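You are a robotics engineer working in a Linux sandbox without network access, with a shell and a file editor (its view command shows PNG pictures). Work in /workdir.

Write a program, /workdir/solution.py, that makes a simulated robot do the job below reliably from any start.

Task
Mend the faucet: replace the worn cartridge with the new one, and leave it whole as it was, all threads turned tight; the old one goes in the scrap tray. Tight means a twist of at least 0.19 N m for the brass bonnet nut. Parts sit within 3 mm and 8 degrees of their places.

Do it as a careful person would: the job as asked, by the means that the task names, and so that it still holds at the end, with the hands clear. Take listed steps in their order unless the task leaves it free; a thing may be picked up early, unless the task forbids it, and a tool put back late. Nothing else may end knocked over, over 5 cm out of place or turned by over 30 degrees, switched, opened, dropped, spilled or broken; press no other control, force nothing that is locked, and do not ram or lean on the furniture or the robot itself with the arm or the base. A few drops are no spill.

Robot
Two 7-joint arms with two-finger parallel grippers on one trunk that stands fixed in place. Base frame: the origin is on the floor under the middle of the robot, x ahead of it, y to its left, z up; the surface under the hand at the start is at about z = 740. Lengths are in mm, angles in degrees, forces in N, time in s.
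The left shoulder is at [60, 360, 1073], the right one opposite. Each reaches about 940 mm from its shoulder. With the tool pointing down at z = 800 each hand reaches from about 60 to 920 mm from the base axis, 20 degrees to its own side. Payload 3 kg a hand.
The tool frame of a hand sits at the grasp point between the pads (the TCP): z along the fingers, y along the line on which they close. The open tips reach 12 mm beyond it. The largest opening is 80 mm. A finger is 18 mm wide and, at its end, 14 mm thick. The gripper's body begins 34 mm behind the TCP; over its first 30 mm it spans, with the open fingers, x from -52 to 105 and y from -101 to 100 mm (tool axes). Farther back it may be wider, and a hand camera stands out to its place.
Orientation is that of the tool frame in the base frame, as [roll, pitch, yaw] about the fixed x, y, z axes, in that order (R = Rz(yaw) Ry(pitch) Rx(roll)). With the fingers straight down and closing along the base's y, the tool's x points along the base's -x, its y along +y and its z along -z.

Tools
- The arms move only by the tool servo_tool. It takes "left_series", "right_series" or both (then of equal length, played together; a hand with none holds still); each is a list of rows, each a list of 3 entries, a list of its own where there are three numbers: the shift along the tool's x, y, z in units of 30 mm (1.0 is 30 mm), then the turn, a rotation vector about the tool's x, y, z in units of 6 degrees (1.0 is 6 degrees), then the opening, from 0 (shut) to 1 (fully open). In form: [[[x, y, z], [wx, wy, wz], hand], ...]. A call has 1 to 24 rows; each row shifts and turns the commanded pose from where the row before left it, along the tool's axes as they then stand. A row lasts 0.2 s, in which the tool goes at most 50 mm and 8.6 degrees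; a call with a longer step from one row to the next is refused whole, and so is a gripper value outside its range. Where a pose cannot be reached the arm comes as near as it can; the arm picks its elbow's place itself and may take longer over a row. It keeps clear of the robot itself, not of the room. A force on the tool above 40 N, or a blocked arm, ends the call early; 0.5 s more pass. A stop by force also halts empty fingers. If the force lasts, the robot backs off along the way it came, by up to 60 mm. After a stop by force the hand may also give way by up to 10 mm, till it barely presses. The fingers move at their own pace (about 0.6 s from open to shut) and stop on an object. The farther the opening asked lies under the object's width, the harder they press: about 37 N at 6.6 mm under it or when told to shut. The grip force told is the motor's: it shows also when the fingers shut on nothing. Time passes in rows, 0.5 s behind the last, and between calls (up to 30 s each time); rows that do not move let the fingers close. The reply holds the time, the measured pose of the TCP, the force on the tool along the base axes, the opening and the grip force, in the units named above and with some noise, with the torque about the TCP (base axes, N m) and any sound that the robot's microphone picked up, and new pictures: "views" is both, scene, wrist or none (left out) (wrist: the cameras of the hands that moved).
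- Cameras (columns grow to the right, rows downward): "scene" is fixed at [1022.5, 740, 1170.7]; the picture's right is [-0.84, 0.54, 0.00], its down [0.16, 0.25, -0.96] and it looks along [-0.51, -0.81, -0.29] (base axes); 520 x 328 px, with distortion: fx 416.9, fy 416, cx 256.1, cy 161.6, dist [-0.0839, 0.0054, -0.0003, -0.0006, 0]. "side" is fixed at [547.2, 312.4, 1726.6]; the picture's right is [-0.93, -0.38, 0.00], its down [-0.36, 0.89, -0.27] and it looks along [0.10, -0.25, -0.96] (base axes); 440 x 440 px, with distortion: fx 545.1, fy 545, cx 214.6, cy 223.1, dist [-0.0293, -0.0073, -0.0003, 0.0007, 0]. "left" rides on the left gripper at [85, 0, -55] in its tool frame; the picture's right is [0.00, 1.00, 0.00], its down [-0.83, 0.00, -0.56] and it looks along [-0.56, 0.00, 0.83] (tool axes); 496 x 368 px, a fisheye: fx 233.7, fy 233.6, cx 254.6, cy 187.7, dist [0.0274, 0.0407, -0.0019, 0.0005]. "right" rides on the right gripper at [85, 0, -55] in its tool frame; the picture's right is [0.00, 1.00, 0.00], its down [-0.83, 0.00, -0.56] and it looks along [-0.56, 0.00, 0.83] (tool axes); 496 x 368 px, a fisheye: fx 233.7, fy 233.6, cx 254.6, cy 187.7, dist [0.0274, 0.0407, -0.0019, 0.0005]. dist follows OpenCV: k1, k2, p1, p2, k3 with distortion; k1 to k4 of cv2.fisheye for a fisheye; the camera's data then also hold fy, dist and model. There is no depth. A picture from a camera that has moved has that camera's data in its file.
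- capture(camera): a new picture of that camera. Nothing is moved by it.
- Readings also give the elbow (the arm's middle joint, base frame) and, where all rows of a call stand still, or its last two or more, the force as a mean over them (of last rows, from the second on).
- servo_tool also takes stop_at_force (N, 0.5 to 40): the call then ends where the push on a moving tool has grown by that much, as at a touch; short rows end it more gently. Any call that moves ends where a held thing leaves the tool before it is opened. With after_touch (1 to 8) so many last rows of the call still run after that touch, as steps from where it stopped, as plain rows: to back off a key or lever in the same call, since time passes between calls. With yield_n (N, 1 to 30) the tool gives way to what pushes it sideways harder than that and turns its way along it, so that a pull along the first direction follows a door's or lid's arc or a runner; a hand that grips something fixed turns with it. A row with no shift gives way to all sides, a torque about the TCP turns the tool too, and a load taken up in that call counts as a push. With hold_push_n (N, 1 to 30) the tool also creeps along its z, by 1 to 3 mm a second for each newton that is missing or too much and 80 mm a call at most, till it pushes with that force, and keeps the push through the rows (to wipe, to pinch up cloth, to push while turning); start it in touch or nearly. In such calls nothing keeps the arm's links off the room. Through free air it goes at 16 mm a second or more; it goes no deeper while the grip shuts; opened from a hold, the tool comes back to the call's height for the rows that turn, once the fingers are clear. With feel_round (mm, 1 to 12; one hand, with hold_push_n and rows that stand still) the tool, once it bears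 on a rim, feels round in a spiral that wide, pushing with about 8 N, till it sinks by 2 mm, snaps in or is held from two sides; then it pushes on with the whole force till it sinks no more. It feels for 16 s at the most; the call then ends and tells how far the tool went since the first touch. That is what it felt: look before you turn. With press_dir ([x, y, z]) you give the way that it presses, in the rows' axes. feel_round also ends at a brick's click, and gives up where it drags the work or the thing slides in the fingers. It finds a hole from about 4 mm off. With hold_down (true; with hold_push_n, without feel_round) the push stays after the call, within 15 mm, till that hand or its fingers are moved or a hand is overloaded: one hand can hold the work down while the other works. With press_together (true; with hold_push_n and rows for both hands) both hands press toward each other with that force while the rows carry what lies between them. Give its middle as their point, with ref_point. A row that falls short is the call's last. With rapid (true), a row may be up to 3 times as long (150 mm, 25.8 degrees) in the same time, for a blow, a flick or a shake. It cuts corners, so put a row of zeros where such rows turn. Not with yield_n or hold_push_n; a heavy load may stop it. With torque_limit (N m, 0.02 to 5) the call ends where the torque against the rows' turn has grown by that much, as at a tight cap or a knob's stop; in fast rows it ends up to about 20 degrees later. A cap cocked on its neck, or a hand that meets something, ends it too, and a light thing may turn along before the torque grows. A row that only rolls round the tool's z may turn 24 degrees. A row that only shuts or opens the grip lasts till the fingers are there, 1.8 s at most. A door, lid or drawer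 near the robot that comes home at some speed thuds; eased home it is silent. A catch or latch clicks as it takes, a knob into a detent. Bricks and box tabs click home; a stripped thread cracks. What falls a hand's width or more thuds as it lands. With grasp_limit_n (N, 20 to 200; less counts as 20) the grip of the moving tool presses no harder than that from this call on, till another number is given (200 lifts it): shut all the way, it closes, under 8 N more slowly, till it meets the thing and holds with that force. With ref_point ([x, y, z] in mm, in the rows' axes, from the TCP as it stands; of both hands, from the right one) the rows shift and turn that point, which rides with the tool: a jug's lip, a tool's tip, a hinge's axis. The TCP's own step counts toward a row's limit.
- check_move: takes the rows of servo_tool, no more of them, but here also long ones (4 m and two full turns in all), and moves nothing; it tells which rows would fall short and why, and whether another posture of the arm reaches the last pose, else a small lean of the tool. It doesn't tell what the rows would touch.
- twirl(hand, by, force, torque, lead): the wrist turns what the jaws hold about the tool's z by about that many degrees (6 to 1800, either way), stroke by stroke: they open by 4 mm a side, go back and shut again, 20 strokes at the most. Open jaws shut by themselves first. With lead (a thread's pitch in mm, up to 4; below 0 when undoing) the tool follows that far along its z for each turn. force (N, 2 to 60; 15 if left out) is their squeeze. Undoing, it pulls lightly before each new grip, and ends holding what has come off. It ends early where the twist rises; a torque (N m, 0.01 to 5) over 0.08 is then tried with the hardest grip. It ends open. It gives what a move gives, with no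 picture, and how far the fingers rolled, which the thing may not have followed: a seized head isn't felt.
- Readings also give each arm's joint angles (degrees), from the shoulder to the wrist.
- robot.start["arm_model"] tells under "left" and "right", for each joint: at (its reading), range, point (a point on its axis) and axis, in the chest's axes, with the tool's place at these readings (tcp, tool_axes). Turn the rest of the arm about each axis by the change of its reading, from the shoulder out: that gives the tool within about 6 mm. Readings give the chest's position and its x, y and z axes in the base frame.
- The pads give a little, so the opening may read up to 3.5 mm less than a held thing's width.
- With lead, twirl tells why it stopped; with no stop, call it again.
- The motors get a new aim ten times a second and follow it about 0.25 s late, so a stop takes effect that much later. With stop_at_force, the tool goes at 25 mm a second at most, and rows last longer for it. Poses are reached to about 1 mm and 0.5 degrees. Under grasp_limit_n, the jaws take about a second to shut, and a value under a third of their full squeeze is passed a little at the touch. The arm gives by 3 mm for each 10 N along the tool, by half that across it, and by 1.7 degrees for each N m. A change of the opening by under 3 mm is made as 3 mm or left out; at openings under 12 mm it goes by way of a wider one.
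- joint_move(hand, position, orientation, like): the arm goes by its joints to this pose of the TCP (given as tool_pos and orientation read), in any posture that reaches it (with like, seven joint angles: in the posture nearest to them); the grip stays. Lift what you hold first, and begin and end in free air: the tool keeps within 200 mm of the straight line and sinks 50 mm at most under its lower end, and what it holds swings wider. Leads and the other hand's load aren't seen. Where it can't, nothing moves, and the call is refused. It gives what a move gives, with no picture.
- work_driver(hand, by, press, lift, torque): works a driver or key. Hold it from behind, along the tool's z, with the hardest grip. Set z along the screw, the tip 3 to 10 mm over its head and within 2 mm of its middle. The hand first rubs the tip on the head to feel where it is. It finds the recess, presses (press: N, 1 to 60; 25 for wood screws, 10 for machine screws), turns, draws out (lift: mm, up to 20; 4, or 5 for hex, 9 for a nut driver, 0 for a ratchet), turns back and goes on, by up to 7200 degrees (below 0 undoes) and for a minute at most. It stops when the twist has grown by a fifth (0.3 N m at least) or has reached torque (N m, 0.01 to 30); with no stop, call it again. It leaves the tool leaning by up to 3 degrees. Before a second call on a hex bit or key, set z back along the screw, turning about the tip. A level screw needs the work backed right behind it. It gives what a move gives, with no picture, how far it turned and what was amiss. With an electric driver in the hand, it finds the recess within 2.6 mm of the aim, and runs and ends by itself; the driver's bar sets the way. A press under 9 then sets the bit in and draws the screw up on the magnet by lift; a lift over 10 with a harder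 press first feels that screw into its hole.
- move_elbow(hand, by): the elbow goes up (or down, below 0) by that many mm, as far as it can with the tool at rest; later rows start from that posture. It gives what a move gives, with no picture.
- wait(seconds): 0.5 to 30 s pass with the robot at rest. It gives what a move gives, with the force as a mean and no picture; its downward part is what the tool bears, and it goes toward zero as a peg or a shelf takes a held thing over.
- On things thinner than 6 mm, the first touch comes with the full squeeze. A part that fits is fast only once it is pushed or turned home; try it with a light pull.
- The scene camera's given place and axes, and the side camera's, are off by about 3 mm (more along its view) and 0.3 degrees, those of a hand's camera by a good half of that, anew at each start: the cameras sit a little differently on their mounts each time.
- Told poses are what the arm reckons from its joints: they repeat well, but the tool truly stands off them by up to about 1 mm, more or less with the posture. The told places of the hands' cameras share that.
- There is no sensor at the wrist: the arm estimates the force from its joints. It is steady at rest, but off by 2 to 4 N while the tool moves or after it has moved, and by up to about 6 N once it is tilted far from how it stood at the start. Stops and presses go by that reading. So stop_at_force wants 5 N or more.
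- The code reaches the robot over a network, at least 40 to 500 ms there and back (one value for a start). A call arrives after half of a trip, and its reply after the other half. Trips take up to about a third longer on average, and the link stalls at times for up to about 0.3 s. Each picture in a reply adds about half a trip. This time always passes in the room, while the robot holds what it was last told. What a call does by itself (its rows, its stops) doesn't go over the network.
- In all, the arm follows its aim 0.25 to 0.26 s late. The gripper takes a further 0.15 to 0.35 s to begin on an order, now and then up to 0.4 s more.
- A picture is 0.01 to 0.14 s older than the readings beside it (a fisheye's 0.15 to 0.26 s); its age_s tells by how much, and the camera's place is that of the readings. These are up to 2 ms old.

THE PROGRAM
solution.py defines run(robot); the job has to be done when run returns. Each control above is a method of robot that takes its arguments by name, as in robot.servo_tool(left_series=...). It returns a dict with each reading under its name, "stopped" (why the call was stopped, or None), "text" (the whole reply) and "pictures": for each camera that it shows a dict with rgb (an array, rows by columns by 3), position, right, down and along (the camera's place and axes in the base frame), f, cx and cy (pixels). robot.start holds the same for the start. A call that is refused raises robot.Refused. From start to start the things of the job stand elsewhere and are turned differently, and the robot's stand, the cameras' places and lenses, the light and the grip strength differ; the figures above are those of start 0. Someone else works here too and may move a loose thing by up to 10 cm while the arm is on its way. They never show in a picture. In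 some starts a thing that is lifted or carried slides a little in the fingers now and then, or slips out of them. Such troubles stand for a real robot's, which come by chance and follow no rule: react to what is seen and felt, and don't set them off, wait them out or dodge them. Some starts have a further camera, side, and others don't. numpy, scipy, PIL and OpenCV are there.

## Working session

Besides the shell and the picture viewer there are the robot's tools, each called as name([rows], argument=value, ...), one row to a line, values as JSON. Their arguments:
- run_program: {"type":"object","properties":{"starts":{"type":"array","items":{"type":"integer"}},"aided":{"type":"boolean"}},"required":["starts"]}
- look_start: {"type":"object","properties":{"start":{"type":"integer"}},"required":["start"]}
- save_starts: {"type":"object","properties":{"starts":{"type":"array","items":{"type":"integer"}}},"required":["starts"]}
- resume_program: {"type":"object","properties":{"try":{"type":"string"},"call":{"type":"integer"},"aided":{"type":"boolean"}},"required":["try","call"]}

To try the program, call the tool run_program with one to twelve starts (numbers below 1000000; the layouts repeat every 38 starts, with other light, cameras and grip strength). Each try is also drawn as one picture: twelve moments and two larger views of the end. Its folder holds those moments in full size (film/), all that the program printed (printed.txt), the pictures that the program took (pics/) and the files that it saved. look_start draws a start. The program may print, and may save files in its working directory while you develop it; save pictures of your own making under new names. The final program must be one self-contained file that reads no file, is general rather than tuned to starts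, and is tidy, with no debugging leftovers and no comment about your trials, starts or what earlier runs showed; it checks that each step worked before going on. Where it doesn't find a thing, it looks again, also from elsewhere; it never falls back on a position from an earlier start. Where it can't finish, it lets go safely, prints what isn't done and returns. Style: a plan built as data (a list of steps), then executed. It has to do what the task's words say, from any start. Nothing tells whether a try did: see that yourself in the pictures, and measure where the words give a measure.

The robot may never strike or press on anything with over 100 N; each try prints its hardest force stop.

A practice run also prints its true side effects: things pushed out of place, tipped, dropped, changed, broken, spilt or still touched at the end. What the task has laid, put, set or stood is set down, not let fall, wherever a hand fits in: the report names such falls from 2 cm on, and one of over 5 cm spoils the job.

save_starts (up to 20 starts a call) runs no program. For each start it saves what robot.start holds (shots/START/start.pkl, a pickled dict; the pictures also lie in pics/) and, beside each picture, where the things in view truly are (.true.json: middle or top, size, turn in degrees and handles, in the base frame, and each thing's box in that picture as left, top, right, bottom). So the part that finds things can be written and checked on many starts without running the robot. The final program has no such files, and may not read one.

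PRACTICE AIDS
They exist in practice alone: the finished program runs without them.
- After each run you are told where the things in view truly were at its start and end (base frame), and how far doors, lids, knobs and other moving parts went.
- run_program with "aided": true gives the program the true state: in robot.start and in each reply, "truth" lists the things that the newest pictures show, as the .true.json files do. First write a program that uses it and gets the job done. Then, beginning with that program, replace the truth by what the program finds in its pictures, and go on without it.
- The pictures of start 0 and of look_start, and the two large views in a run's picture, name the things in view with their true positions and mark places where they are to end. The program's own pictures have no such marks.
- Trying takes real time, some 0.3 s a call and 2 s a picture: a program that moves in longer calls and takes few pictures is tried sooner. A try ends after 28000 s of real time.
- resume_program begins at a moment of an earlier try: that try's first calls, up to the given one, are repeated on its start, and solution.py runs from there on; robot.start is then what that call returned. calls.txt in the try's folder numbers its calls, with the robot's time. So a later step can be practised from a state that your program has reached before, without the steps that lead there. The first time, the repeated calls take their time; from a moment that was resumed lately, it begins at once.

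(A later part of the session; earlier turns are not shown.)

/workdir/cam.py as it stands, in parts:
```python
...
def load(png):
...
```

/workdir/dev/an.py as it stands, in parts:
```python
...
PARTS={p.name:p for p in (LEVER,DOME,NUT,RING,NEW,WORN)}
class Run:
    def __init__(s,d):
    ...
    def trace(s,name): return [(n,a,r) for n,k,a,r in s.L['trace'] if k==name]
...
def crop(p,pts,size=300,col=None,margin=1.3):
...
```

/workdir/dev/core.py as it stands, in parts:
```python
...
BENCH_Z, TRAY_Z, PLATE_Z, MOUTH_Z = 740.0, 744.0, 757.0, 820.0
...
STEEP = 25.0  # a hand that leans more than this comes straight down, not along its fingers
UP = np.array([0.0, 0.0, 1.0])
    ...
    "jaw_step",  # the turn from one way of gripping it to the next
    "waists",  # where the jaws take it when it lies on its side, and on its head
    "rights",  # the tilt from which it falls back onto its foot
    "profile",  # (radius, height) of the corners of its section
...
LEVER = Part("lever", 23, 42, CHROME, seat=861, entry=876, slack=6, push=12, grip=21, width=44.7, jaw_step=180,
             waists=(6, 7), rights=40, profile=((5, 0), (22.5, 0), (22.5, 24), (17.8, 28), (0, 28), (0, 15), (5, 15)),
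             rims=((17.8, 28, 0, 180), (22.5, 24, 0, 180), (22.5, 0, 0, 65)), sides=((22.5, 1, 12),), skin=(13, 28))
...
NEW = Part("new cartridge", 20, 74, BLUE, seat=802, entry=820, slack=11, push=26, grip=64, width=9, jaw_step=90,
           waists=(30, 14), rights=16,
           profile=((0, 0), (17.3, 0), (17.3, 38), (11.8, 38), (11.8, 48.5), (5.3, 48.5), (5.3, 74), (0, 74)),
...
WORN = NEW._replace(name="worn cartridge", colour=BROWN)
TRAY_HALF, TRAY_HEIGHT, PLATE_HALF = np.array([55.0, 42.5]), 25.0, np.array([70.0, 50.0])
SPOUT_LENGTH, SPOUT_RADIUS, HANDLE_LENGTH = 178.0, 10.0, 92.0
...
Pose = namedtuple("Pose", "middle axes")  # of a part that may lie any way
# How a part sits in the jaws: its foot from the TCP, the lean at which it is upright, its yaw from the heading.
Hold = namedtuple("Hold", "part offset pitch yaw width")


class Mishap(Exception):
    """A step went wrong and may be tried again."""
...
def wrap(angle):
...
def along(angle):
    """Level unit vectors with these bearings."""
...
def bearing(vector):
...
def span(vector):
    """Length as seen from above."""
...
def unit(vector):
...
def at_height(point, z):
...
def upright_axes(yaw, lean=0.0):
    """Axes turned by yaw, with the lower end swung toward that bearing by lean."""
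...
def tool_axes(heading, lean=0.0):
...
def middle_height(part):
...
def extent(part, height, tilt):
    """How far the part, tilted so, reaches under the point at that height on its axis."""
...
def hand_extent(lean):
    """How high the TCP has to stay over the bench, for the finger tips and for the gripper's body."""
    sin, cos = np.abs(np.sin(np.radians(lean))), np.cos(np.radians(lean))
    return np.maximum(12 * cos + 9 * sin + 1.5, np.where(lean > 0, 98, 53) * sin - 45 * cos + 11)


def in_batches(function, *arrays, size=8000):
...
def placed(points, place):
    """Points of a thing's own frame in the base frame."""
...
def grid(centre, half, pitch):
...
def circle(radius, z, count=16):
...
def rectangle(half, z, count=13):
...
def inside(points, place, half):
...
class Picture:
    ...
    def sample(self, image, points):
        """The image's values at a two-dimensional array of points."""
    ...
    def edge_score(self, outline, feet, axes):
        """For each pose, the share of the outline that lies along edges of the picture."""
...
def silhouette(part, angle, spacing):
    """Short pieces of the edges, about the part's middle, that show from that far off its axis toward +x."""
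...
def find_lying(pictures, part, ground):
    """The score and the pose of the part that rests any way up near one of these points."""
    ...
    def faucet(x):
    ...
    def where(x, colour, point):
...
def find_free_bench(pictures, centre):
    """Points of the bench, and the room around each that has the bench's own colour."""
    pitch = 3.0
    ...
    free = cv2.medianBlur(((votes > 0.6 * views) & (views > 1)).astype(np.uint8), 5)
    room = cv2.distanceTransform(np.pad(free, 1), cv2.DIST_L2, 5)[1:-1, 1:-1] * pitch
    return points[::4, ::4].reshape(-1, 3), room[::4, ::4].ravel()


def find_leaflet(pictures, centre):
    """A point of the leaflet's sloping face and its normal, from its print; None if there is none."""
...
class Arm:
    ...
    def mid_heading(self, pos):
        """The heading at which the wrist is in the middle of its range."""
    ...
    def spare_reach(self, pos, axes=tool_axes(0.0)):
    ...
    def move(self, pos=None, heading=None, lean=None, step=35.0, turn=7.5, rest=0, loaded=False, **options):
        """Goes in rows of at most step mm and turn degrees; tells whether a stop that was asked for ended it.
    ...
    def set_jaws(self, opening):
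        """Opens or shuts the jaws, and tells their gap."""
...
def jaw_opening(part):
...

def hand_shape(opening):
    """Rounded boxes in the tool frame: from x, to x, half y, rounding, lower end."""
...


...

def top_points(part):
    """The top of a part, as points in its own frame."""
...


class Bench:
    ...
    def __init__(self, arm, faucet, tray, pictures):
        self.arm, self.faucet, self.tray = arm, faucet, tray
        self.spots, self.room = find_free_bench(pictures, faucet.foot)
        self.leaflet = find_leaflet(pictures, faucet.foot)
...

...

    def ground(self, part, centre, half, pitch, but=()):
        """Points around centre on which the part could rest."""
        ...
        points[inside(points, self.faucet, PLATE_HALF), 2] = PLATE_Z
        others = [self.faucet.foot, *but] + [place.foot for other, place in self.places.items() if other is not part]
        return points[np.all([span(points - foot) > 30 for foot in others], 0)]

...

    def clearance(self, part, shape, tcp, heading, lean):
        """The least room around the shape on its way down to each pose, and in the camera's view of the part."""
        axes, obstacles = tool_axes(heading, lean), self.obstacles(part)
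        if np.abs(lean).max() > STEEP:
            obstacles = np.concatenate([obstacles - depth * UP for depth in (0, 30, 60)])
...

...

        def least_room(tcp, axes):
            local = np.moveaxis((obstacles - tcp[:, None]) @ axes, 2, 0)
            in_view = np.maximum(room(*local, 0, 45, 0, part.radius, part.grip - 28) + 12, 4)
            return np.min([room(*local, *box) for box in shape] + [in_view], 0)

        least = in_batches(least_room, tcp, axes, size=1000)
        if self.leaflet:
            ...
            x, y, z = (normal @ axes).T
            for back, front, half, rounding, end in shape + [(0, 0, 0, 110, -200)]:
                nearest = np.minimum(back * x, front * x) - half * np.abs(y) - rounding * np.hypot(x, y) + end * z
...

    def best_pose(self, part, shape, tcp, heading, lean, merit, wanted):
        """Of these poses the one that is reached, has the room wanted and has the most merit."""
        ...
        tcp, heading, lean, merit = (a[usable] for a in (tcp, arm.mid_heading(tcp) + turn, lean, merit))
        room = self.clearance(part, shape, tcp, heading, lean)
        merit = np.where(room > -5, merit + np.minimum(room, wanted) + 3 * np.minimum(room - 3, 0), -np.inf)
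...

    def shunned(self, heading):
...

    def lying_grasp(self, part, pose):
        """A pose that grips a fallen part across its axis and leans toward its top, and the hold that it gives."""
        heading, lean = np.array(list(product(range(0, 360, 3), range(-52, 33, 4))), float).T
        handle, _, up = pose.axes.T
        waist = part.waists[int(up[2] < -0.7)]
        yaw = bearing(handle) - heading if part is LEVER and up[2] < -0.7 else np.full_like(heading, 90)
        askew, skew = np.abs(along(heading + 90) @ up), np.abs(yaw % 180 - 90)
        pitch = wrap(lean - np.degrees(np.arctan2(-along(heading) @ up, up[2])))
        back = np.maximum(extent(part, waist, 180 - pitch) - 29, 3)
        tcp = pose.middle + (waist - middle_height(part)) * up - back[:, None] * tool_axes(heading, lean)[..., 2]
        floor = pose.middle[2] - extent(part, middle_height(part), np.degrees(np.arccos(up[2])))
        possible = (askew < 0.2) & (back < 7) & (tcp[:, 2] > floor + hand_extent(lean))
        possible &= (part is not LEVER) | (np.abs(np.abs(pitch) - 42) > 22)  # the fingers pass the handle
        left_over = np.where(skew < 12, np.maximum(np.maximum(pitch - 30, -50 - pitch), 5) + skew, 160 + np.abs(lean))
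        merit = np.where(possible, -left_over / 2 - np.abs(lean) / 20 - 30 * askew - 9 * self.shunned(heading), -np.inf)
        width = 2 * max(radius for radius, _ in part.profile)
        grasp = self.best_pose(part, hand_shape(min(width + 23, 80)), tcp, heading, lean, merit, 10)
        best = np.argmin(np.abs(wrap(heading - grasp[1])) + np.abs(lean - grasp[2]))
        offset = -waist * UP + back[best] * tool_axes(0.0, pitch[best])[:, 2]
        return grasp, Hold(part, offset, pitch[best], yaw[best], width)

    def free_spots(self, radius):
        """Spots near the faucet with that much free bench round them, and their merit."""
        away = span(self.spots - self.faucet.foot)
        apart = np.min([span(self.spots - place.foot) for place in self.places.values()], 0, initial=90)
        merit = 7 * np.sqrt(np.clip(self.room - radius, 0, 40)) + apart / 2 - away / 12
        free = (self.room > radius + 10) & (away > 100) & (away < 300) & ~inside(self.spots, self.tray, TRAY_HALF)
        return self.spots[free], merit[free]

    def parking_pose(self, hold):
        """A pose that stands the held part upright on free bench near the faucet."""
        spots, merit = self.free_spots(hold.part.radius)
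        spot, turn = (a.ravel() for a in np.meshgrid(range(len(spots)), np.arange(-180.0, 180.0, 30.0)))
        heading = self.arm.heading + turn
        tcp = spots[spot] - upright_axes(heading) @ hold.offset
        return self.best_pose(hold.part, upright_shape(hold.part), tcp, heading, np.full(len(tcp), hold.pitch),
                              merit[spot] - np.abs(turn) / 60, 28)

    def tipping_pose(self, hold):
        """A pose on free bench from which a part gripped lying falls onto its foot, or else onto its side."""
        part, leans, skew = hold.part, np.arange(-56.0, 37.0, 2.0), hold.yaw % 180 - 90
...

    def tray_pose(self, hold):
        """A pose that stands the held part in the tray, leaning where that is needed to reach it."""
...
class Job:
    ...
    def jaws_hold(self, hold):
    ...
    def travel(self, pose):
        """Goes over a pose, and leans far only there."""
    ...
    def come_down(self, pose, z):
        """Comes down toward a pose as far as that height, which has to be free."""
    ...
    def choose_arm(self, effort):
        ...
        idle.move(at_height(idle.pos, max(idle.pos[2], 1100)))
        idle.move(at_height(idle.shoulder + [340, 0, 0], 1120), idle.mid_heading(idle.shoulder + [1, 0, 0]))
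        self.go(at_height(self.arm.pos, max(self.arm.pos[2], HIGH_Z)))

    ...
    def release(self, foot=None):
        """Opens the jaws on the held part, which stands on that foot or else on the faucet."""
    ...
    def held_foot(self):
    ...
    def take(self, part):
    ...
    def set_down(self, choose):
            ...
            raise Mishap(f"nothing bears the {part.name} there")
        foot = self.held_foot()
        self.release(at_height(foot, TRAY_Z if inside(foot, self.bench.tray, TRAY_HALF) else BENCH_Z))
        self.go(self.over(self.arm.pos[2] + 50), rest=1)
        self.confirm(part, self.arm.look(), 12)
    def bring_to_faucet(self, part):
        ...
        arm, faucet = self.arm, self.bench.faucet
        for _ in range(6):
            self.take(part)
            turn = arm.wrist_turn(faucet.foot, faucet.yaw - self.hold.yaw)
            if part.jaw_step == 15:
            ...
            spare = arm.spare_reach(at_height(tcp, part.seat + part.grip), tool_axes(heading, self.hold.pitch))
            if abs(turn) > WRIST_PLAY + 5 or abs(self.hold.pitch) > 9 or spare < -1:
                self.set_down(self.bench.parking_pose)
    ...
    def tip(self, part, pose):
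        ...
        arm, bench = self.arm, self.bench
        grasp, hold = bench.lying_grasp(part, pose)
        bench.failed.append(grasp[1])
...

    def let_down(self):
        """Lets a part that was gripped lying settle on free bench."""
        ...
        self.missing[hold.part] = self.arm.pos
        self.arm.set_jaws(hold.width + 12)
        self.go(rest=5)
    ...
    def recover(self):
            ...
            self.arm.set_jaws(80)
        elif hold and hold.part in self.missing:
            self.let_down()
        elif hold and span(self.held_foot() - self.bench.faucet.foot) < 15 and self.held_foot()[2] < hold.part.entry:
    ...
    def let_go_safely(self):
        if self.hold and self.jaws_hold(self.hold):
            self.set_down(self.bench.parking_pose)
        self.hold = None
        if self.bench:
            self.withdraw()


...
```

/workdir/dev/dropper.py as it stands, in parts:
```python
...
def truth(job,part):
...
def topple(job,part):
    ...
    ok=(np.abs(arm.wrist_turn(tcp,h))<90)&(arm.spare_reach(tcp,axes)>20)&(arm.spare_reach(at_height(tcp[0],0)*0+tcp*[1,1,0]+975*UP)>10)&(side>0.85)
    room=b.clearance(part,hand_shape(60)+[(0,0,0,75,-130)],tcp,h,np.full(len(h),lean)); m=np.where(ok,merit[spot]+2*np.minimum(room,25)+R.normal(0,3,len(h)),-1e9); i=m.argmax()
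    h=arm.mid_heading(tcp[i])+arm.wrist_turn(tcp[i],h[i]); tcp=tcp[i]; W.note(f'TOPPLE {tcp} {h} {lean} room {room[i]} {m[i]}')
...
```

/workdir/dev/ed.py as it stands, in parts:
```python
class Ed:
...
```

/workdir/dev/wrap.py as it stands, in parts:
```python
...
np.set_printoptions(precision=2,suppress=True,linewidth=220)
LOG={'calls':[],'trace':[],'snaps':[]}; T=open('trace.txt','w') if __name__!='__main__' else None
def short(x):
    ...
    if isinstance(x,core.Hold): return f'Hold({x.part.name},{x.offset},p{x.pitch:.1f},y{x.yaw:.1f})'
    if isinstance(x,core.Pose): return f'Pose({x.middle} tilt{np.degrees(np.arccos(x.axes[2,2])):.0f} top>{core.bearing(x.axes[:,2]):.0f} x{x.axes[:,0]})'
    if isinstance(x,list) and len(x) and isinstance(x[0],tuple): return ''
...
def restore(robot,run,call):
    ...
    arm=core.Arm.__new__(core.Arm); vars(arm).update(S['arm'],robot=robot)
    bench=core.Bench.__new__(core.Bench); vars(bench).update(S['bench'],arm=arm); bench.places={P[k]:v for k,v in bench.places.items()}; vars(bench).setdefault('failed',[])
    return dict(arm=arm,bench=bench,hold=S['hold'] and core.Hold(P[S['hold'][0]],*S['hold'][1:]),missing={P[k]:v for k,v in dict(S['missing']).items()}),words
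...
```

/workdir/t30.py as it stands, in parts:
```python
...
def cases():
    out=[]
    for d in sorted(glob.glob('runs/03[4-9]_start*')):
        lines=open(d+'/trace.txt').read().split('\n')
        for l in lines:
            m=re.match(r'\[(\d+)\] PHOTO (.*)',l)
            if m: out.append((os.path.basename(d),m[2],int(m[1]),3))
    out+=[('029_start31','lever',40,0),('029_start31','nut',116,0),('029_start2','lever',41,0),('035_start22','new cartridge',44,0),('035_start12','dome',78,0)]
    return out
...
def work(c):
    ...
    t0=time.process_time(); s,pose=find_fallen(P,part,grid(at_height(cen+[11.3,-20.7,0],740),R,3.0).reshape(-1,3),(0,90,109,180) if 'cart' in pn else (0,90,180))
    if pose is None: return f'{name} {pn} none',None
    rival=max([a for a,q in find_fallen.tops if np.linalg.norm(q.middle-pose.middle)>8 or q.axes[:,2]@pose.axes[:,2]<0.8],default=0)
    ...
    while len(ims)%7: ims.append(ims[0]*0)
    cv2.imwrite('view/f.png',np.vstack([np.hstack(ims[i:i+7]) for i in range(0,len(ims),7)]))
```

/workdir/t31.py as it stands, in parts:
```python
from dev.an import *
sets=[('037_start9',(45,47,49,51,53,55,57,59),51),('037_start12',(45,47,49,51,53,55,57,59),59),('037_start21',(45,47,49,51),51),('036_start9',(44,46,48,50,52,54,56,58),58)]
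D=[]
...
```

```bash
cd /workdir; cp dev/core.py dev/core_v4.py; cat > e1.py <<'E'
import sys; sys.path.insert(0,'dev')
from ed import Ed
e=Ed()
e.rep('''HANDLE = np.linspace([[26, -8, 26], [26, 8, 26]], [[90, -8, 37], [90, 8, 37]], 20).reshape(-1, 3)  # its long edges
''','''HANDLE_WAY = np.array([1.0, 0.0, 0.217])
HANDLE = np.array([x * HANDLE_WAY + [0, y, z] for x, y, z in product(range(28, 90, 5), (-8, 8), (12, 20))])  # its long edges
''')
e.rep("(points, points + [0.1, 0, 0.017])","(points, points + 0.1 * HANDLE_WAY)")
e.rep("waists=(6, 7), rights=40","waists=(6, 2.5), rights=40")
e.save()
E
python3 e1.py
cat > t32.py <<'E'
from dev.an import *
import time,re
from multiprocessing import Pool
def cases():
    out=[]
    for d in sorted(glob.glob('runs/03[4-9]_start*')):
        for l in open(d+'/trace.txt').read().split('\n'):
            m=re.match(r'\[(\d+)\] PHOTO (.*)',l)
            if m and m[2]=='lever': out.append((os.path.basename(d),m[2],int(m[1]),3))
    out+=[('029_start31','lever',40,3),('029_start2','lever',41,3),('037_start9','lever',44,4),('037_start9','lever',52,4),('037_start12','lever',44,4),('037_start12','lever',52,4),('037_start21','lever',44,4),('036_start9','lever',43,4),('036_start9','lever',51,4)]
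    return out
def show(p,part,pose):
    sight=unit(p.place-pose.middle); up=pose.axes[:,2]; cos=sight@up; ahead=unit(sight-cos*up); A=np.stack([ahead,np.cross(up,ahead),up],-1)
    pts=pose.middle+silhouette(part,np.round(np.degrees(np.arccos(cos))/5)*5,3.0)[0]@A.T
    if part is LEVER: pts=np.concatenate([pts,pose.middle+(HANDLE-14*UP)@pose.axes.T])
    return crop(p,pts,200)
def work(c):
    name,pn,n0,k=c; r=Run(name); part=PARTS[pn]; ns=[n for n in sorted(r.L['mount']) if n>n0][:k]; P=[r.pic(n) for n in ns]
    ts=[r.truth(n,pn) for n in sorted(r.L['mount']) if n>n0]; t=([t for t in ts if t]+[{'centre':[0,0,0]}])[0]; cen=np.array(t['centre'])
    if cen[2]<700: return None
    t0=time.process_time(); s,pose=find_lying(P,part,grid(at_height(cen+[11.3,-20.7,0],740),90,3.0).reshape(-1,3))
    if pose is None: return f'{name} {pn} none',None
    G=grid(at_height(cen,740),200,3.0).reshape(-1,3); G=G[(span(G-pose.middle)>50)&(span(G-r.L['bench']['faucet'].foot)>30)]
    s2,p2=find_lying(P,part,G)
    mid=pose.middle+(pose.axes@[34.7,0,6] if part is LEVER else 0)
    return f'{name:12} {pn:6} {s:.2f} elsewhere {s2:.2f} err {mid-cen} tilt {np.degrees(np.arccos(pose.axes[2,2])):.0f}/{t["tilt"]} {time.process_time()-t0:.0f}s',show(P[0],part,pose)
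if __name__=='__main__':
    cv2.setNumThreads(1)
    with Pool(os.cpu_count()) as pool: res=[x for x in pool.map(work,cases(),1) if x]
    for s,_ in res: print(s)
    ims=[im for _,im in res if im is not None]
    while len(ims)%5: ims.append(ims[0]*0)
    cv2.imwrite('view/f.png',np.vstack([np.hstack(ims[i:i+5]) for i in range(0,len(ims),5)]))
E
time python3 t32.py
```

```text
Traceback (most recent call last):
  File "/workdir/t32.py", line 29, in <module>
    with Pool(os.cpu_count()) as pool: res=[x for x in pool.map(work,cases(),1) if x]
                                                                     ~~~~~^^
  File "/workdir/t32.py", line 7, in cases
    for l in open(d+'/trace.txt').read().split('\n'):
             ~~~~^^^^^^^^^^^^^^^^
FileNotFoundError: [Errno 2] No such file or directory: 'runs/038_start12/trace.txt'

real	0m0.409s
user	0m0.547s
sys	0m0.059s
```

```bash
cd /workdir; sed -i "s/03\[4-9\]/03[4-7]/" t32.py; time python3 t32.py
```

```text
multiprocessing.pool.RemoteTraceback: 
"""
Traceback (most recent call last):
  File "/workdir/t32.py", line 18, in work
    name,pn,n0,k=c; r=Run(name); part=PARTS[pn]; ns=[n for n in sorted(r.L['mount']) if n>n0][:k]; P=[r.pic(n) for n in ns]
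                      ~~~^^^^^^
  File "/workdir/dev/an.py", line 11, in __init__
    s.d=d if os.path.isdir(d) else glob.glob(f'/workdir/runs/{d}')[0]; s.L=pickle.load(open(s.d+'/log.pkl','rb')); s.name=os.path.basename(s.d); s.start=int(s.name.split('start')[1])
                                                                           ~~~~~~~~~~~^^^^^^^^^^^^^^^^^^^^^^^^^^^
TypeError: Part.__new__() missing 3 required positional arguments: 'rims', 'sides', and 'skin'
"""

The above exception was the direct cause of the following exception:

Traceback (most recent call last):
  File "/workdir/t32.py", line 29, in <module>
    with Pool(os.cpu_count()) as pool: res=[x for x in pool.map(work,cases(),1) if x]
                                                       ~~~~~~~~^^^^^^^^^^^^^^^^
TypeError: Part.__new__() missing 3 required positional arguments: 'rims', 'sides', and 'skin'

real	0m59.556s
user	1m43.506s
sys	0m0.609s
```

```bash
cd /workdir; python3 - <<'E'
s=open('dev/an.py').read()
s=s.replace("class Run:","""class OldPart:
    def __new__(cls,*a): return PARTS[a[0]]
class OldHold:
    def __new__(cls,*a): return Hold(*(list(a)+[0]*9)[:len(Hold._fields)])
class U(pickle.Unpickler):
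    def find_class(s,m,n): return {'Part':OldPart,'Hold':OldHold}.get(n) or super().find_class(m,n)
class Run:""").replace("s.L=pickle.load(open(s.d+'/log.pkl','rb'))","s.L=U(open(s.d+'/log.pkl','rb')).load()")
open('dev/an.py','w').write(s)
E
time python3 t32.py
```

```text
034_start22  lever  0.49 elsewhere 0.25 err [-0.32  0.42  0.81] tilt 1/0 11s
035_start9   lever  0.37 elsewhere 0.28 err [ 0.8   0.12 -5.25] tilt 178/174 11s
029_start31  lever  0.32 elsewhere 0.29 err [-0.99 -2.32 -1.97] tilt 176/174 8s
029_start2   lever  0.37 elsewhere 0.21 err [-0.07  1.74  1.89] tilt 178/177 9s
037_start9   lever  0.39 elsewhere 0.25 err [ 0.46  0.32 -1.38] tilt 90/90 14s
037_start9   lever  0.32 elsewhere 0.23 err [-1.14  1.07 -7.34] tilt 91/90 15s
037_start12  lever  0.39 elsewhere 0.23 err [ 1.53 -0.29  1.  ] tilt 171/174 15s
037_start12  lever  0.36 elsewhere 0.19 err [ 0.94 -2.43 -3.84] tilt 178/174 15s
037_start21  lever  0.36 elsewhere 0.20 err [-1.36  0.57 -1.15] tilt 3/0 15s
036_start9   lever  0.37 elsewhere 0.22 err [-0.84 -0.74 -1.53] tilt 177/174 13s
036_start9   lever  0.41 elsewhere 0.22 err [-0.98  0.2  -1.35] tilt 175/174 14s
real	1m18.228s
user	2m21.293s
sys	0m0.692s
```

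View /workdir/view/f.png

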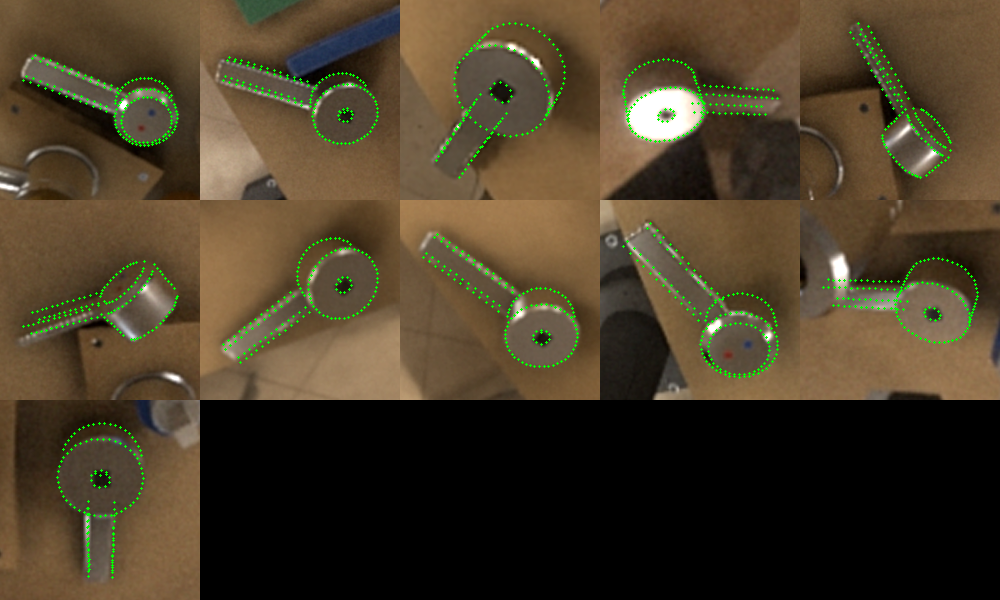

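```bash
cd /workdir; cat > e1.py <<'E'
import sys; sys.path.insert(0,'dev')
from ed import Ed
e=Ed()
e.between('HANDLE = np.array([x * HANDLE_WAY','DOTS = {','''HANDLE_EDGES = np.array([[x * HANDLE_WAY + [0, 8 * side, 16 + 3 * side * diagonal] for x in range(28, 90, 4) for side in (1, -1)]
                         for diagonal in (1, -1)])  # one of the two pairs bounds the handle in any view
''')
e.between('''            points = HANDLE - middle_height(part) * UP''','''        total, views = total''','''            pairs = [(points, points + 0.1 * HANDLE_WAY) for points in HANDLE_EDGES - middle_height(part) * UP]
            scores = 0.65 * scores + 0.35 * np.maximum(*(picture.edge_score(pair, middles, axes) for pair in pairs))
''')
e.save()
E
python3 e1.py; sed -i 's/(HANDLE-14\*UP)/(HANDLE_EDGES.reshape(-1,3)-14*UP)/' t32.py; sed -i "s/return f'{name:12} {pn:6} {s:.2f} elsewhere {s2:.2f}/return f'{name:12} {pn:6} {s:.2f} elsewhere {s2:.2f} {p2.middle.round()}/" t32.py; time python3 t32.py
```

```text
034_start22  lever  0.54 elsewhere 0.30 [ 778. -226.  763.] err [-0.52  0.46 -0.32] tilt 1/0 10s
035_start9   lever  0.41 elsewhere 0.24 [839. 188. 764.] err [ 0.42  0.81 -3.75] tilt 177/174 10s
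029_start31  lever  0.31 elsewhere 0.39 [ 302. -129.  758.] err [-1.14 -2.48 -2.19] tilt 176/174 7s
029_start2   lever  0.34 elsewhere 0.22 [342. -62. 761.] err [ 0.49  1.75 -1.07] tilt 177/177 8s
037_start9   lever  0.35 elsewhere 0.26 [ 718. -220.  762.] err [-0.16 -1.15 -5.19] tilt 88/90 13s
037_start9   lever  0.36 elsewhere 0.24 [ 720. -220.  762.] err [-1.69 -0.98 -5.61] tilt 88/90 14s
037_start12  lever  0.37 elsewhere 0.26 [ 422. -390.  763.] err [ 3.24 -0.69 -3.82] tilt 177/174 13s
037_start12  lever  0.38 elsewhere 0.20 [595. -58. 759.] err [ 0.81 -1.87 -3.07] tilt 178/174 13s
037_start21  lever  0.38 elsewhere 0.20 [ 332. -181.  767.] err [-1.22  0.42 -2.07] tilt 4/0 13s
036_start9   lever  0.42 elsewhere 0.25 [396. 200. 764.] err [-0.03 -0.51  0.84] tilt 173/174 11s
036_start9   lever  0.41 elsewhere 0.25 [547. 219. 762.] err [-1.94  0.75 -3.46] tilt 178/174 13s
real	1m9.636s
user	2m5.197s
sys	0m0.593s
```

```bash
cd /workdir; cat > e1.py <<'E'
import sys; sys.path.insert(0,'dev')
from ed import Ed
e=Ed()
e.between('HANDLE_WAY = ','DOTS = {','''HANDLE = np.linspace([34, 0, 23.3], [86, 0, 34.6], 14)  # its middle line
''')
e.between('''            pairs = [(points, points''','''        total, views = total''','''            scores *= 0.5 + 0.7 * handle_scores(picture, middles, axes)
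''')
e.rep('''def pose_scores(''','''def handle_scores(picture, middles, axes):
    """For each pose of the lever, the share of its handle that shows as a grey stripe."""
    line = middles[:, None] + (HANDLE - middle_height(LEVER) * UP) @ np.swapaxes(axes, 1, 2)
    across = unit(np.cross(line[:, -1] - line[:, 0], picture.place - middles))
    half = np.linalg.norm(np.einsum("ni,nij->nj", across, axes) * [0, 8, 4], axis=1)[:, None]
    left, right = (np.subtract(*(picture.sample(picture.features["grey"], line + (side * across * (half + out))[:, None])
                                 for out in (-2.5, 2.5))) for side in (1, -1))
    return np.tanh(np.maximum(left + right + 2 * np.minimum(left, right), 0) / 0.4).mean(1)


def pose_scores(''')
e.save()
E
python3 e1.py; sed -i 's/HANDLE_EDGES.reshape(-1,3)/HANDLE/' t32.py; time python3 t32.py
```

```text
034_start22  lever  0.58 elsewhere 0.28 [474. 100. 744.] err [-0.19  0.37  0.93] tilt 2/0 9s
035_start9   lever  0.29 elsewhere 0.25 [810. 259. 757.] err [ 36.83 -36.3   -5.9 ] tilt 176/174 9s
029_start31  lever  0.30 elsewhere 0.23 [304. -15. 761.] err [-2.17 -1.4  -1.98] tilt 176/174 6s
029_start2   lever  0.42 elsewhere 0.20 [615. -98. 761.] err [-0.24  0.13  3.39] tilt 172/177 7s
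037_start9   lever  0.42 elsewhere 0.19 [ 718. -219.  763.] err [0.85 0.51 2.25] tilt 90/90 13s
037_start9   lever  0.42 elsewhere 0.17 [514. -24. 763.] err [0.6  0.62 2.3 ] tilt 91/90 13s
037_start12  lever  0.44 elsewhere 0.21 [597. -70. 760.] err [1.67 0.24 0.96] tilt 171/174 13s
037_start12  lever  0.46 elsewhere 0.23 [603. -78. 762.] err [ 1.22 -0.36  1.9 ] tilt 171/174 13s
037_start21  lever  0.43 elsewhere 0.17 [ 536. -183.  762.] err [-0.25  0.08 -0.91] tilt 3/0 13s
036_start9   lever  0.37 elsewhere 0.19 [587. -41. 767.] err [-56.47 -38.36  -4.66] tilt 175/174 12s
036_start9   lever  0.42 elsewhere 0.18 [485. -10. 756.] err [-56.96 -34.55  -5.33] tilt 175/174 13s
real	1m8.715s
user	2m2.574s
sys	0m0.635s
```

```bash
cd /workdir; cat > t33.py <<'E'
from dev.an import *
r=Run('036_start9'); P=[r.pic(n) for n in (52,54,56,58)]; cen=np.array(r.truth(52,'lever')['centre'])
s,pose=find_lying(P,LEVER,grid(at_height(cen,740),60,3.0).reshape(-1,3)); print(s,pose)
rolled=pose.axes@upright_axes(np.arange(0.,360,4))
for p in P: print((handle_scores(p,np.tile(pose.middle,(90,1)),rolled)*9.9).astype(int).tolist().__repr__().replace(', ',''))
E
python3 t33.py
```

```text
0.44611234014308976 Pose(middle=array([545.65,   4.72, 756.16]), axes=array([[-0.96, -0.28,  0.06],
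       [-0.27,  0.95,  0.14],
       [-0.1 ,  0.11, -0.99]]))
[543101011110000000000000000000000000095001000100000000100112211000010100100000101000000046]
[553100000000000000000000000000000000492000000001001100111121211111121120011000021110221123]
[653100000000000000000000000000000000194000000000001000000001122120000011111101110200034534]
[753123310000100010100000000000000001293000100101000003343110111120002544210000010010000026]
```

View /workdir/view/f.png

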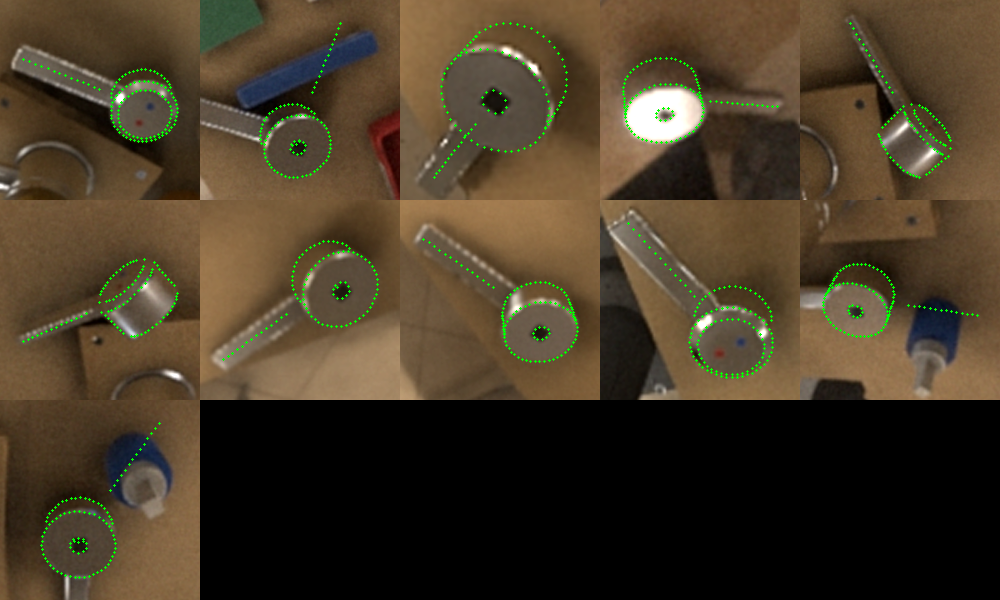

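```bash
cd /workdir; cat > e1.py <<'E'
import sys; sys.path.insert(0,'dev')
from ed import Ed
e=Ed()
e.between('''    half = np.linalg.norm(np.einsum("ni,nij->nj", across''','''def pose_scores(''','''    half = np.linalg.norm(np.einsum("ni,nij->nj", across, axes) * [0, 8, 4], axis=1)[:, None]

    def tinge(aside):
        return np.abs(picture.sample(picture.features["grey"], line + (aside * across)[:, None]) + 0.1)

    left, right = (tinge(side * (half + 3)) - tinge(side * (half - 3)) for side in (1, -1))
    return np.tanh(np.maximum(left + right + 2 * np.minimum(left, right), 0) / 0.4).mean(1)


''')
e.save()
E
python3 e1.py;  time python3 t32.py
```

```text
034_start22  lever  0.59 elsewhere 0.28 [475.  98. 747.] err [-0.22  0.32  0.46] tilt 1/0 10s
035_start9   lever  0.44 elsewhere 0.28 [809. 260. 761.] err [ 0.72  1.4  -0.46] tilt 171/174 10s
029_start31  lever  0.31 elsewhere 0.24 [ 301. -130.  763.] err [-2.28 -1.24 -2.32] tilt 177/174 7s
029_start2   lever  0.42 elsewhere 0.20 [ 613. -107.  761.] err [-0.18 -0.67  3.73] tilt 171/177 8s
037_start9   lever  0.42 elsewhere 0.18 [ 718. -219.  763.] err [0.89 0.75 1.74] tilt 90/90 13s
037_start9   lever  0.42 elsewhere 0.17 [ 722. -220.  760.] err [0.45 0.65 1.93] tilt 90/90 14s
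037_start12  lever  0.45 elsewhere 0.16 [596. -71. 762.] err [1.23 0.12 1.41] tilt 172/174 13s
037_start12  lever  0.41 elsewhere 0.20 [605. -82. 764.] err [ 1.27 -0.2   1.44] tilt 171/174 14s
037_start21  lever  0.44 elsewhere 0.15 [ 526. -181.  763.] err [-0.29  0.07 -1.14] tilt 3/0 14s
036_start9   lever  0.34 elsewhere 0.19 [587. -40. 768.] err [-2.   -0.01 -1.87] tilt 178/174 12s
036_start9   lever  0.57 elsewhere 0.19 [485. -10. 756.] err [-0.16 -0.    0.57] tilt 172/174 14s
real	1m12.382s
user	2m10.144s
sys	0m0.638s
```

```bash
cd /workdir; python3 - <<'E'
import cv2,numpy as np,glob
ims=[cv2.imread(sorted(glob.glob(f'shots/{s}/pics/*scene.png'))[0]) for s in (1,7,9,11,16,17)]
ims=[cv2.resize(i,(520,328)) for i in ims]
cv2.imwrite('view/f.png',np.vstack([np.hstack(ims[:3]),np.hstack(ims[3:])]))
E
```

```text
(no output)
```

View /workdir/view/f.png

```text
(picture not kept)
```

```bash
cd /workdir; ls runs/031_start11 runs/031_start11/film | head -30; for d in runs/029_start* runs/031_start* runs/028*; do echo "$d: $(grep -i -h 'slip\|not \|askew' $d/printed.txt | head -3 | cut -c1-130 | tr '\n' '|')"; done; grep -n "HANDLE\b" dev/core.py
```

```text
runs/031_start11:
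calls.txt
film
film.png
log.pkl
pics
printed.txt
solution.py
trace.txt

runs/031_start11/film:
00_0s.png
01_16s.png
02_22s.png
03_34s.png
04_42s.png
05_53s.png
06_61s.png
07_74s.png
08_80s.png
09_94s.png
10_101s.png
11_112s.png
runs/029_start10: [229] While trying to put the ring back: the ring does not go onto the faucet.|
runs/029_start13: 
runs/029_start17: 
runs/029_start19: 
runs/029_start2: [38] While trying to take off the lever: the lever slipped out of the jaws.|[216] While trying to push in the new cartridge: the new cartridge does not go onto the faucet.|[269] While trying to push in the new cartridge: the new cartridge does not go onto the faucet.|
runs/029_start31: [33] While trying to take off the lever: the lever slipped out of the jaws.|[93] While trying to take off the nut: the nut slipped out of the jaws.|[114] While trying to take off the nut: the nut did not come between the jaws.|
runs/031_start11: [70] Not done: take off the nut; take off the ring; put the worn cartridge in the tray; push in the new cartridge; put the ring ba|
runs/031_start12: 
runs/031_start14: [192] While trying to put the nut back: the nut did not come between the jaws.|
runs/031_start15: 
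runs/031_start16: 
runs/031_start3: 
runs/031_start4: [140] While trying to push in the new cartridge: the new cartridge is not where it should be.|
runs/031_start5: 
runs/031_start6: [290] While trying to put the ring back: the ring does not stay straight in the jaws.|[374] Not done: put the ring back; put the nut back; tighten the nut; push the dome back on; push the lever back on; take the hand|
runs/031_start7: 
runs/031_start8: [177] While trying to put the ring back: the ring slipped out of the jaws.|
runs/031_start9: 
runs/028_start1: 
69:HANDLE = np.linspace([34, 0, 23.3], [86, 0, 34.6], 14)  # its middle line
331:    line = middles[:, None] + (HANDLE - middle_height(LEVER) * UP) @ np.swapaxes(axes, 1, 2)
```

```bash
cd /workdir; cat > e1.py <<'E'
import sys; sys.path.insert(0,'dev')
from ed import Ed
e=Ed()
e.rep('HANDLE = np.linspace([34, 0, 23.3], [86, 0, 34.6], 14)  # its middle line','HANDLE = np.linspace([22, 0, 20.7], [90, 0, 35.4], 18)  # its middle line')
e.rep('(HANDLE - middle_height(LEVER) * UP)','(HANDLE[3:-1] - middle_height(LEVER) * UP)')
e.rep('''    "waists",  # where the jaws take it when it lies on its side, and on its head
''','''    "waists",  # where else they may take it when it has fallen over
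''')
e.rep('waists=(30, 14), rights=16','waists=(30, 14), rights=19')
e.rep('''Hold = namedtuple("Hold", "part offset pitch yaw width")
''','''Hold = namedtuple("Hold", "part offset pitch yaw width")
# How a fallen part hangs in the jaws: its pose in the tool frame, and the lean and height at which it is let down.
Catch = namedtuple("Catch", "part pose lean height width")
''')
e.rep('np.where(lean > 0, 98, 53) * sin - 45 * cos + 11)','np.where(lean > 0, 98, 53) * sin - 45 * cos + 9)')
e.between('def hand_shape(opening):','def top_points(part):','''def hand_shape(opening, *load):
    """For each opening, rounded boxes in the tool frame: from x, to x, half y, rounding, lower end."""
    boxes = np.array([(-4, 4, 9, 5, 12), (-5, 5, 21, 6, -6), (-32, 85, 81, 20, -34), *load], float)
    return boxes + np.reshape(opening, (-1, 1, 1)) * np.outer(np.arange(len(boxes)) < 2, [0, 0, 0.5, 0, 0])


def upright_shape(part):
    """The hand with an upright part between its open jaws."""
    handle = HANDLE_LENGTH - part.radius if part is LEVER else 0
    return hand_shape(jaw_opening(part), (-handle, handle, 0, part.radius, part.grip))


@lru_cache(None)
def surface(part):
    """Points all over the part, about its middle."""
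    corners = np.array(part.profile, float)
    section = [np.linspace(a, b, int(span(b - a) / 8) + 1, endpoint=False) for a, b in zip(corners, np.roll(corners, -1, 0))]
    points = [circle(radius, z, 24) for radius, z in np.concatenate(section)]
    points += [HANDLE + [0, y, z] for y, z in product((-8, 8), (-4, 4)) if part is LEVER]
    return np.concatenate(points) - middle_height(part) * UP


def judge_grips(part, middles, axes):
    """For poses of a fallen part in the tool frame: its width, and the cost, lean and height of letting it down.

    It costs least where the part falls onto its foot, more where it comes to lie on its side.
    """
    points, leans = middles[:, None] + surface(part) @ np.swapaxes(axes, 1, 2), np.arange(-56.0, 41.0, 2.0)
    x, y, z = np.moveaxis(points, 2, 0)
    width = 2 * np.where((np.abs(x) < 11) & (z < 14), np.abs(y), 0).max(1)
    vertical = tool_axes(0.0, leans)[:, 2].T
    heights, tilts = -(points @ vertical).min(1), np.degrees(np.arccos(np.clip(axes[:, :, 2] @ vertical, -1, 1)))
    costs = np.where(tilts < part.rights, np.maximum(tilts - part.rights / 3, 0) / 3, 25 + np.abs(tilts - 90) / 4)
    costs += heights + middles @ vertical - extent(part, middle_height(part), tilts) + np.abs(leans) / 40
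    costs[(heights < hand_extent(leans)) | (z.min(1) < -30)[:, None] | (width > 76)[:, None]] = np.inf
    each, best = np.arange(len(costs)), costs.argmin(1)
    return np.column_stack([width, costs[each, best], leans[best], heights[each, best]])


''')
e.between('    def ground(self, part, centre','        others = [','''    def level(self, points):
        """The points on the bench, the tray's floor or the faucet's plate under these."""
        z = np.select([inside(points, self.faucet, PLATE_HALF), inside(points, self.tray, TRAY_HALF)], [PLATE_Z, TRAY_Z], BENCH_Z)
        return points * [1, 1, 0] + z[..., None] * UP

    def ground(self, part, centre, half, pitch, but=()):
        """Points around centre on which the part could rest."""
        points = self.level(grid(centre, half, pitch))
''')
e.between('    def clearance(self','        if np.abs(lean).max() > STEEP','''    def clearance(self, part, shape, tcp, heading, lean, obstacles):
        """The least room around the shape on its way down to each pose, and in the camera's view of the part."""
        axes, shape = tool_axes(heading, lean), np.broadcast_to(shape, (len(tcp), *shape.shape[1:]))
''')
e.rep('def least_room(tcp, axes):','def least_room(tcp, axes, shape):')
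e.rep('for box in shape] + [in_view], 0)','for box in np.moveaxis(shape, 0, 2)[..., None]] + [in_view], 0)')
e.rep('in_batches(least_room, tcp, axes, size=1000)','in_batches(least_room, tcp, axes, shape, size=1000)')
e.rep('in shape + [(0, 0, 0, 110, -200)]:','in [*np.moveaxis(shape, 0, 2), (0, 0, 0, 110, -200)]:')
e.rep('room = self.clearance(part, shape, tcp, heading, lean)','room = self.clearance(part, shape[usable] if len(shape) > 1 else shape, tcp, heading, lean, self.obstacles(part))')
e.between('    def lying_grasp(self','    def tray_pose(self','''    def lying_grasp(self, part, pose):
        """A pose that grips a fallen part so that it can be turned toward upright, or at least moved; and its catch."""
        heading, lean, waist, back = np.array(list(product(range(0, 360, 6), range(-56, 41, 4),
                                                           (*part.waists, middle_height(part)), (3, 7, 11))), float).T
        axes = tool_axes(heading, lean)
        held = np.swapaxes(axes, 1, 2) @ pose.axes
        middles = back[:, None] * UP - (waist - middle_height(part))[:, None] * held[:, :, 2]
        tcp = pose.middle - np.einsum("nij,nj->ni", axes, middles)
        width, cost, *letting_down = in_batches(lambda *poses: judge_grips(part, *poses), middles, held, size=200).T
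        skew = np.degrees(np.arcsin(np.minimum(np.abs(held[:, 1, 2]), 1)))
        cost += np.minimum(skew, 90 - skew) / 3 + back + np.abs(lean) / 20 + np.maximum(width - 64, 0) + 9 * self.shunned(heading)
        cost[tcp[:, 2] < self.level(pose.middle)[2] + hand_extent(lean)] = np.inf
        grasp = self.best_pose(part, hand_shape(np.minimum(width + 16, 80)), tcp, heading, lean, -cost, 10)
        best = np.argmin(np.linalg.norm(tcp - grasp[0], axis=1) + np.abs(wrap(heading - grasp[1])) + np.abs(lean - grasp[2]))
        return grasp, Catch(part, Pose(middles[best], held[best]), *(a[best] for a in letting_down), width[best])

    def free_spots(self, radius):
        """Spots near the faucet with that much free bench round them, and their merit."""
        away = span(self.spots - self.faucet.foot)
        apart = np.min([span(self.spots - place.foot) for place in self.places.values()], 0, initial=90)
        merit = 7 * np.sqrt(np.clip(self.room - radius, 0, 40)) + apart / 2 + np.minimum(self.inland, 150) / 6 - away / 12
        free = (self.room > radius + 10) & (away > 100) & (away < 300) & ~inside(self.spots, self.tray, TRAY_HALF)
        return self.spots[free], merit[free]

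    def regrasp_merit(self, part, shape, tcp, heading, lean):
        """How well the hand comes back to each pose once a cartridge stands in the tray."""
        in_tray = placed(rectangle(TRAY_HALF - 25, TRAY_Z - BENCH_Z + WORN.height, 5), self.tray)
        obstacles = np.concatenate([self.obstacles(part), in_tray[:0 if self.in_tray(WORN) else None]])
        room = self.clearance(part, shape, tcp, heading, np.full(len(tcp), lean), obstacles)
        return 2 * np.minimum(room - 12, 0) + np.minimum(self.arm.spare_reach(tcp, tool_axes(heading, lean)) - 10, 0)

    def parking_pose(self, hold):
        """A pose that stands the held part upright on free bench near the faucet."""
        part, shape = hold.part, upright_shape(hold.part)
        spots, merit = self.free_spots(part.radius)
        spot, turn = (a.ravel() for a in np.meshgrid(range(len(spots)), np.arange(-180.0, 180.0, 30.0)))
        heading = self.arm.heading + turn
        merit = merit[spot] - np.abs(turn) / 60 + self.regrasp_merit(part, shape, spots[spot] + part.grip * UP, heading, 0.0)
        tcp = spots[spot] - upright_axes(heading) @ hold.offset
        return self.best_pose(part, shape, tcp, heading, np.full(len(tcp), hold.pitch), merit, 28)

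    def tipping_pose(self, catch):
        """A pose on free bench at which to let down a part that was gripped lying."""
        part, (middle, axes) = catch.part, catch.pose
        spots, merit = self.free_spots(middle_height(part) + 5)
        spot, heading = (a.ravel() for a in np.meshgrid(range(len(spots)), np.arange(0.0, 360.0, 20.0)))
        tcp, merit = spots[spot] + catch.height * UP, merit[spot]
        top = tool_axes(0.0, catch.lean) @ axes[:, 2]
        if top[2] < np.cos(np.radians(part.rights)):  # it will lie, and the next grip leans toward its top
            again = (heading + bearing(top), -45.0) if top[0] > 0 else (heading + bearing(-top), 28.0)
            merit = merit + self.regrasp_merit(part, hand_shape(2 * part.radius + 16), tcp, *again)
        x, y, z = (middle + surface(part) @ axes.T).T
        shape = hand_shape(catch.width + 12, (x.min(), x.max(), np.abs(y).max(), 0, z.max()))
        return self.best_pose(part, shape, tcp, heading, np.full(len(tcp), catch.lean), merit, 20)

''')
e.between('''    room = cv2.distanceTransform(np.pad(free, 1)''','''def find_leaflet(''','''
    def depth(mask):
        return cv2.distanceTransform(np.pad(mask, 1), cv2.DIST_L2, 5)[1:-1, 1:-1] * pitch

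    bench = cv2.fillConvexPoly(np.zeros_like(free), cv2.convexHull(np.argwhere(depth(free) > 12)[:, ::-1].astype(np.int32)), 1)
    return points[::4, ::4].reshape(-1, 3), depth(free)[::4, ::4].ravel(), depth(bench)[::4, ::4].ravel()


''')
e.rep('''"""Points of the bench, and the room around each that has the bench's own colour."""''','''"""Points of the bench, the room of the bench's own colour around each, and how far each is from the edge."""''')
e.rep('self.spots, self.room = find_free_bench','self.spots, self.room, self.inland = find_free_bench')
e.rep('''        idle.move(at_height(idle.shoulder + [340, 0, 0], 1120), idle.mid_heading(idle.shoulder + [1, 0, 0]))
''','''        aside = at_height(idle.shoulder + 360 * along(45.0 * idle.sign), 1150)
        idle.move(aside, idle.mid_heading(aside))
''')
e.rep('''        foot = self.held_foot()
        self.release(at_height(foot, TRAY_Z if inside(foot, self.bench.tray, TRAY_HALF) else BENCH_Z))
''','''        self.release(self.bench.level(self.held_foot()))
''')
e.between('''        grasp, hold = bench.lying_grasp(part, pose)''','''    def let_down(self):''','''        grasp, catch = bench.lying_grasp(part, pose)
        bench.failed.append(grasp[1])
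        arm.opening = opening = min(catch.width + 16, 80)
        self.travel(grasp)
        self.come_down(grasp, grasp[0][2])
        gap = arm.set_jaws(0)
        if gap < 1.5 * part.radius:
            arm.set_jaws(opening)
        else:
            self.hold = catch._replace(width=gap)
            bench.failed.clear()
            self.let_down()

''')
e.rep('''        self.arm.set_jaws(hold.width + 12)''','''        self.arm.set_jaws(min(hold.width + 12, 80))''')
e.rep('''        for _ in range(6):
            self.take(part)
            turn''','''        for attempt in range(6):
            self.take(part)
            turn''')
e.rep('abs(self.hold.pitch) > 9 or spare','abs(self.hold.pitch) > (9 if attempt < 2 else STEEP) or spare')
e.rep('''        elif hold and hold.part in self.missing:
''','''        elif isinstance(hold, Catch):
''')
e.rep('''        if self.hold and self.jaws_hold(self.hold):
            self.set_down(self.bench.parking_pose)
''','''        if self.hold and self.jaws_hold(self.hold):
            if isinstance(self.hold, Catch):
                self.let_down()
            else:
                self.set_down(self.bench.parking_pose)
''')
e.save()
w=Ed('/workdir/dev/wrap.py')
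w.rep("    if isinstance(x,core.Pose)","    if isinstance(x,core.Catch): return f'Catch({x.part.name},{x.pose.middle},up{x.pose.axes[:,2]},lean{x.lean:.0f},h{x.height:.1f},w{x.width:.1f})'\n    if isinstance(x,core.Pose)")
w.rep("vars(bench).setdefault('failed',[])","vars(bench).setdefault('failed',[]); vars(bench).setdefault('inland',bench.room*0+150)")
w.save()
w=Ed('/workdir/dev/dropper.py')
w.rep("room=b.clearance(part,hand_shape(60)+[(0,0,0,75,-130)],tcp,h,np.full(len(h),lean))","room=b.clearance(part,hand_shape(60,(0,0,0,75,-130)),tcp,h,np.full(len(h),lean),b.obstacles(part))")
w.save()
E
python3 e1.py; grep -n "def set_jaws" -A6 dev/core.py
```

```text
694:    def set_jaws(self, opening):
695-        """Opens or shuts the jaws, and tells their gap."""
696-        self.opening = opening
697-        self.reply = self.robot.servo_tool(**{f"{self.side}_series": [[[0, 0, 0], [0, 0, 0], opening / 80]]})
698-        return self.reading("finger_gap")
699-
700-    def look(self):
```

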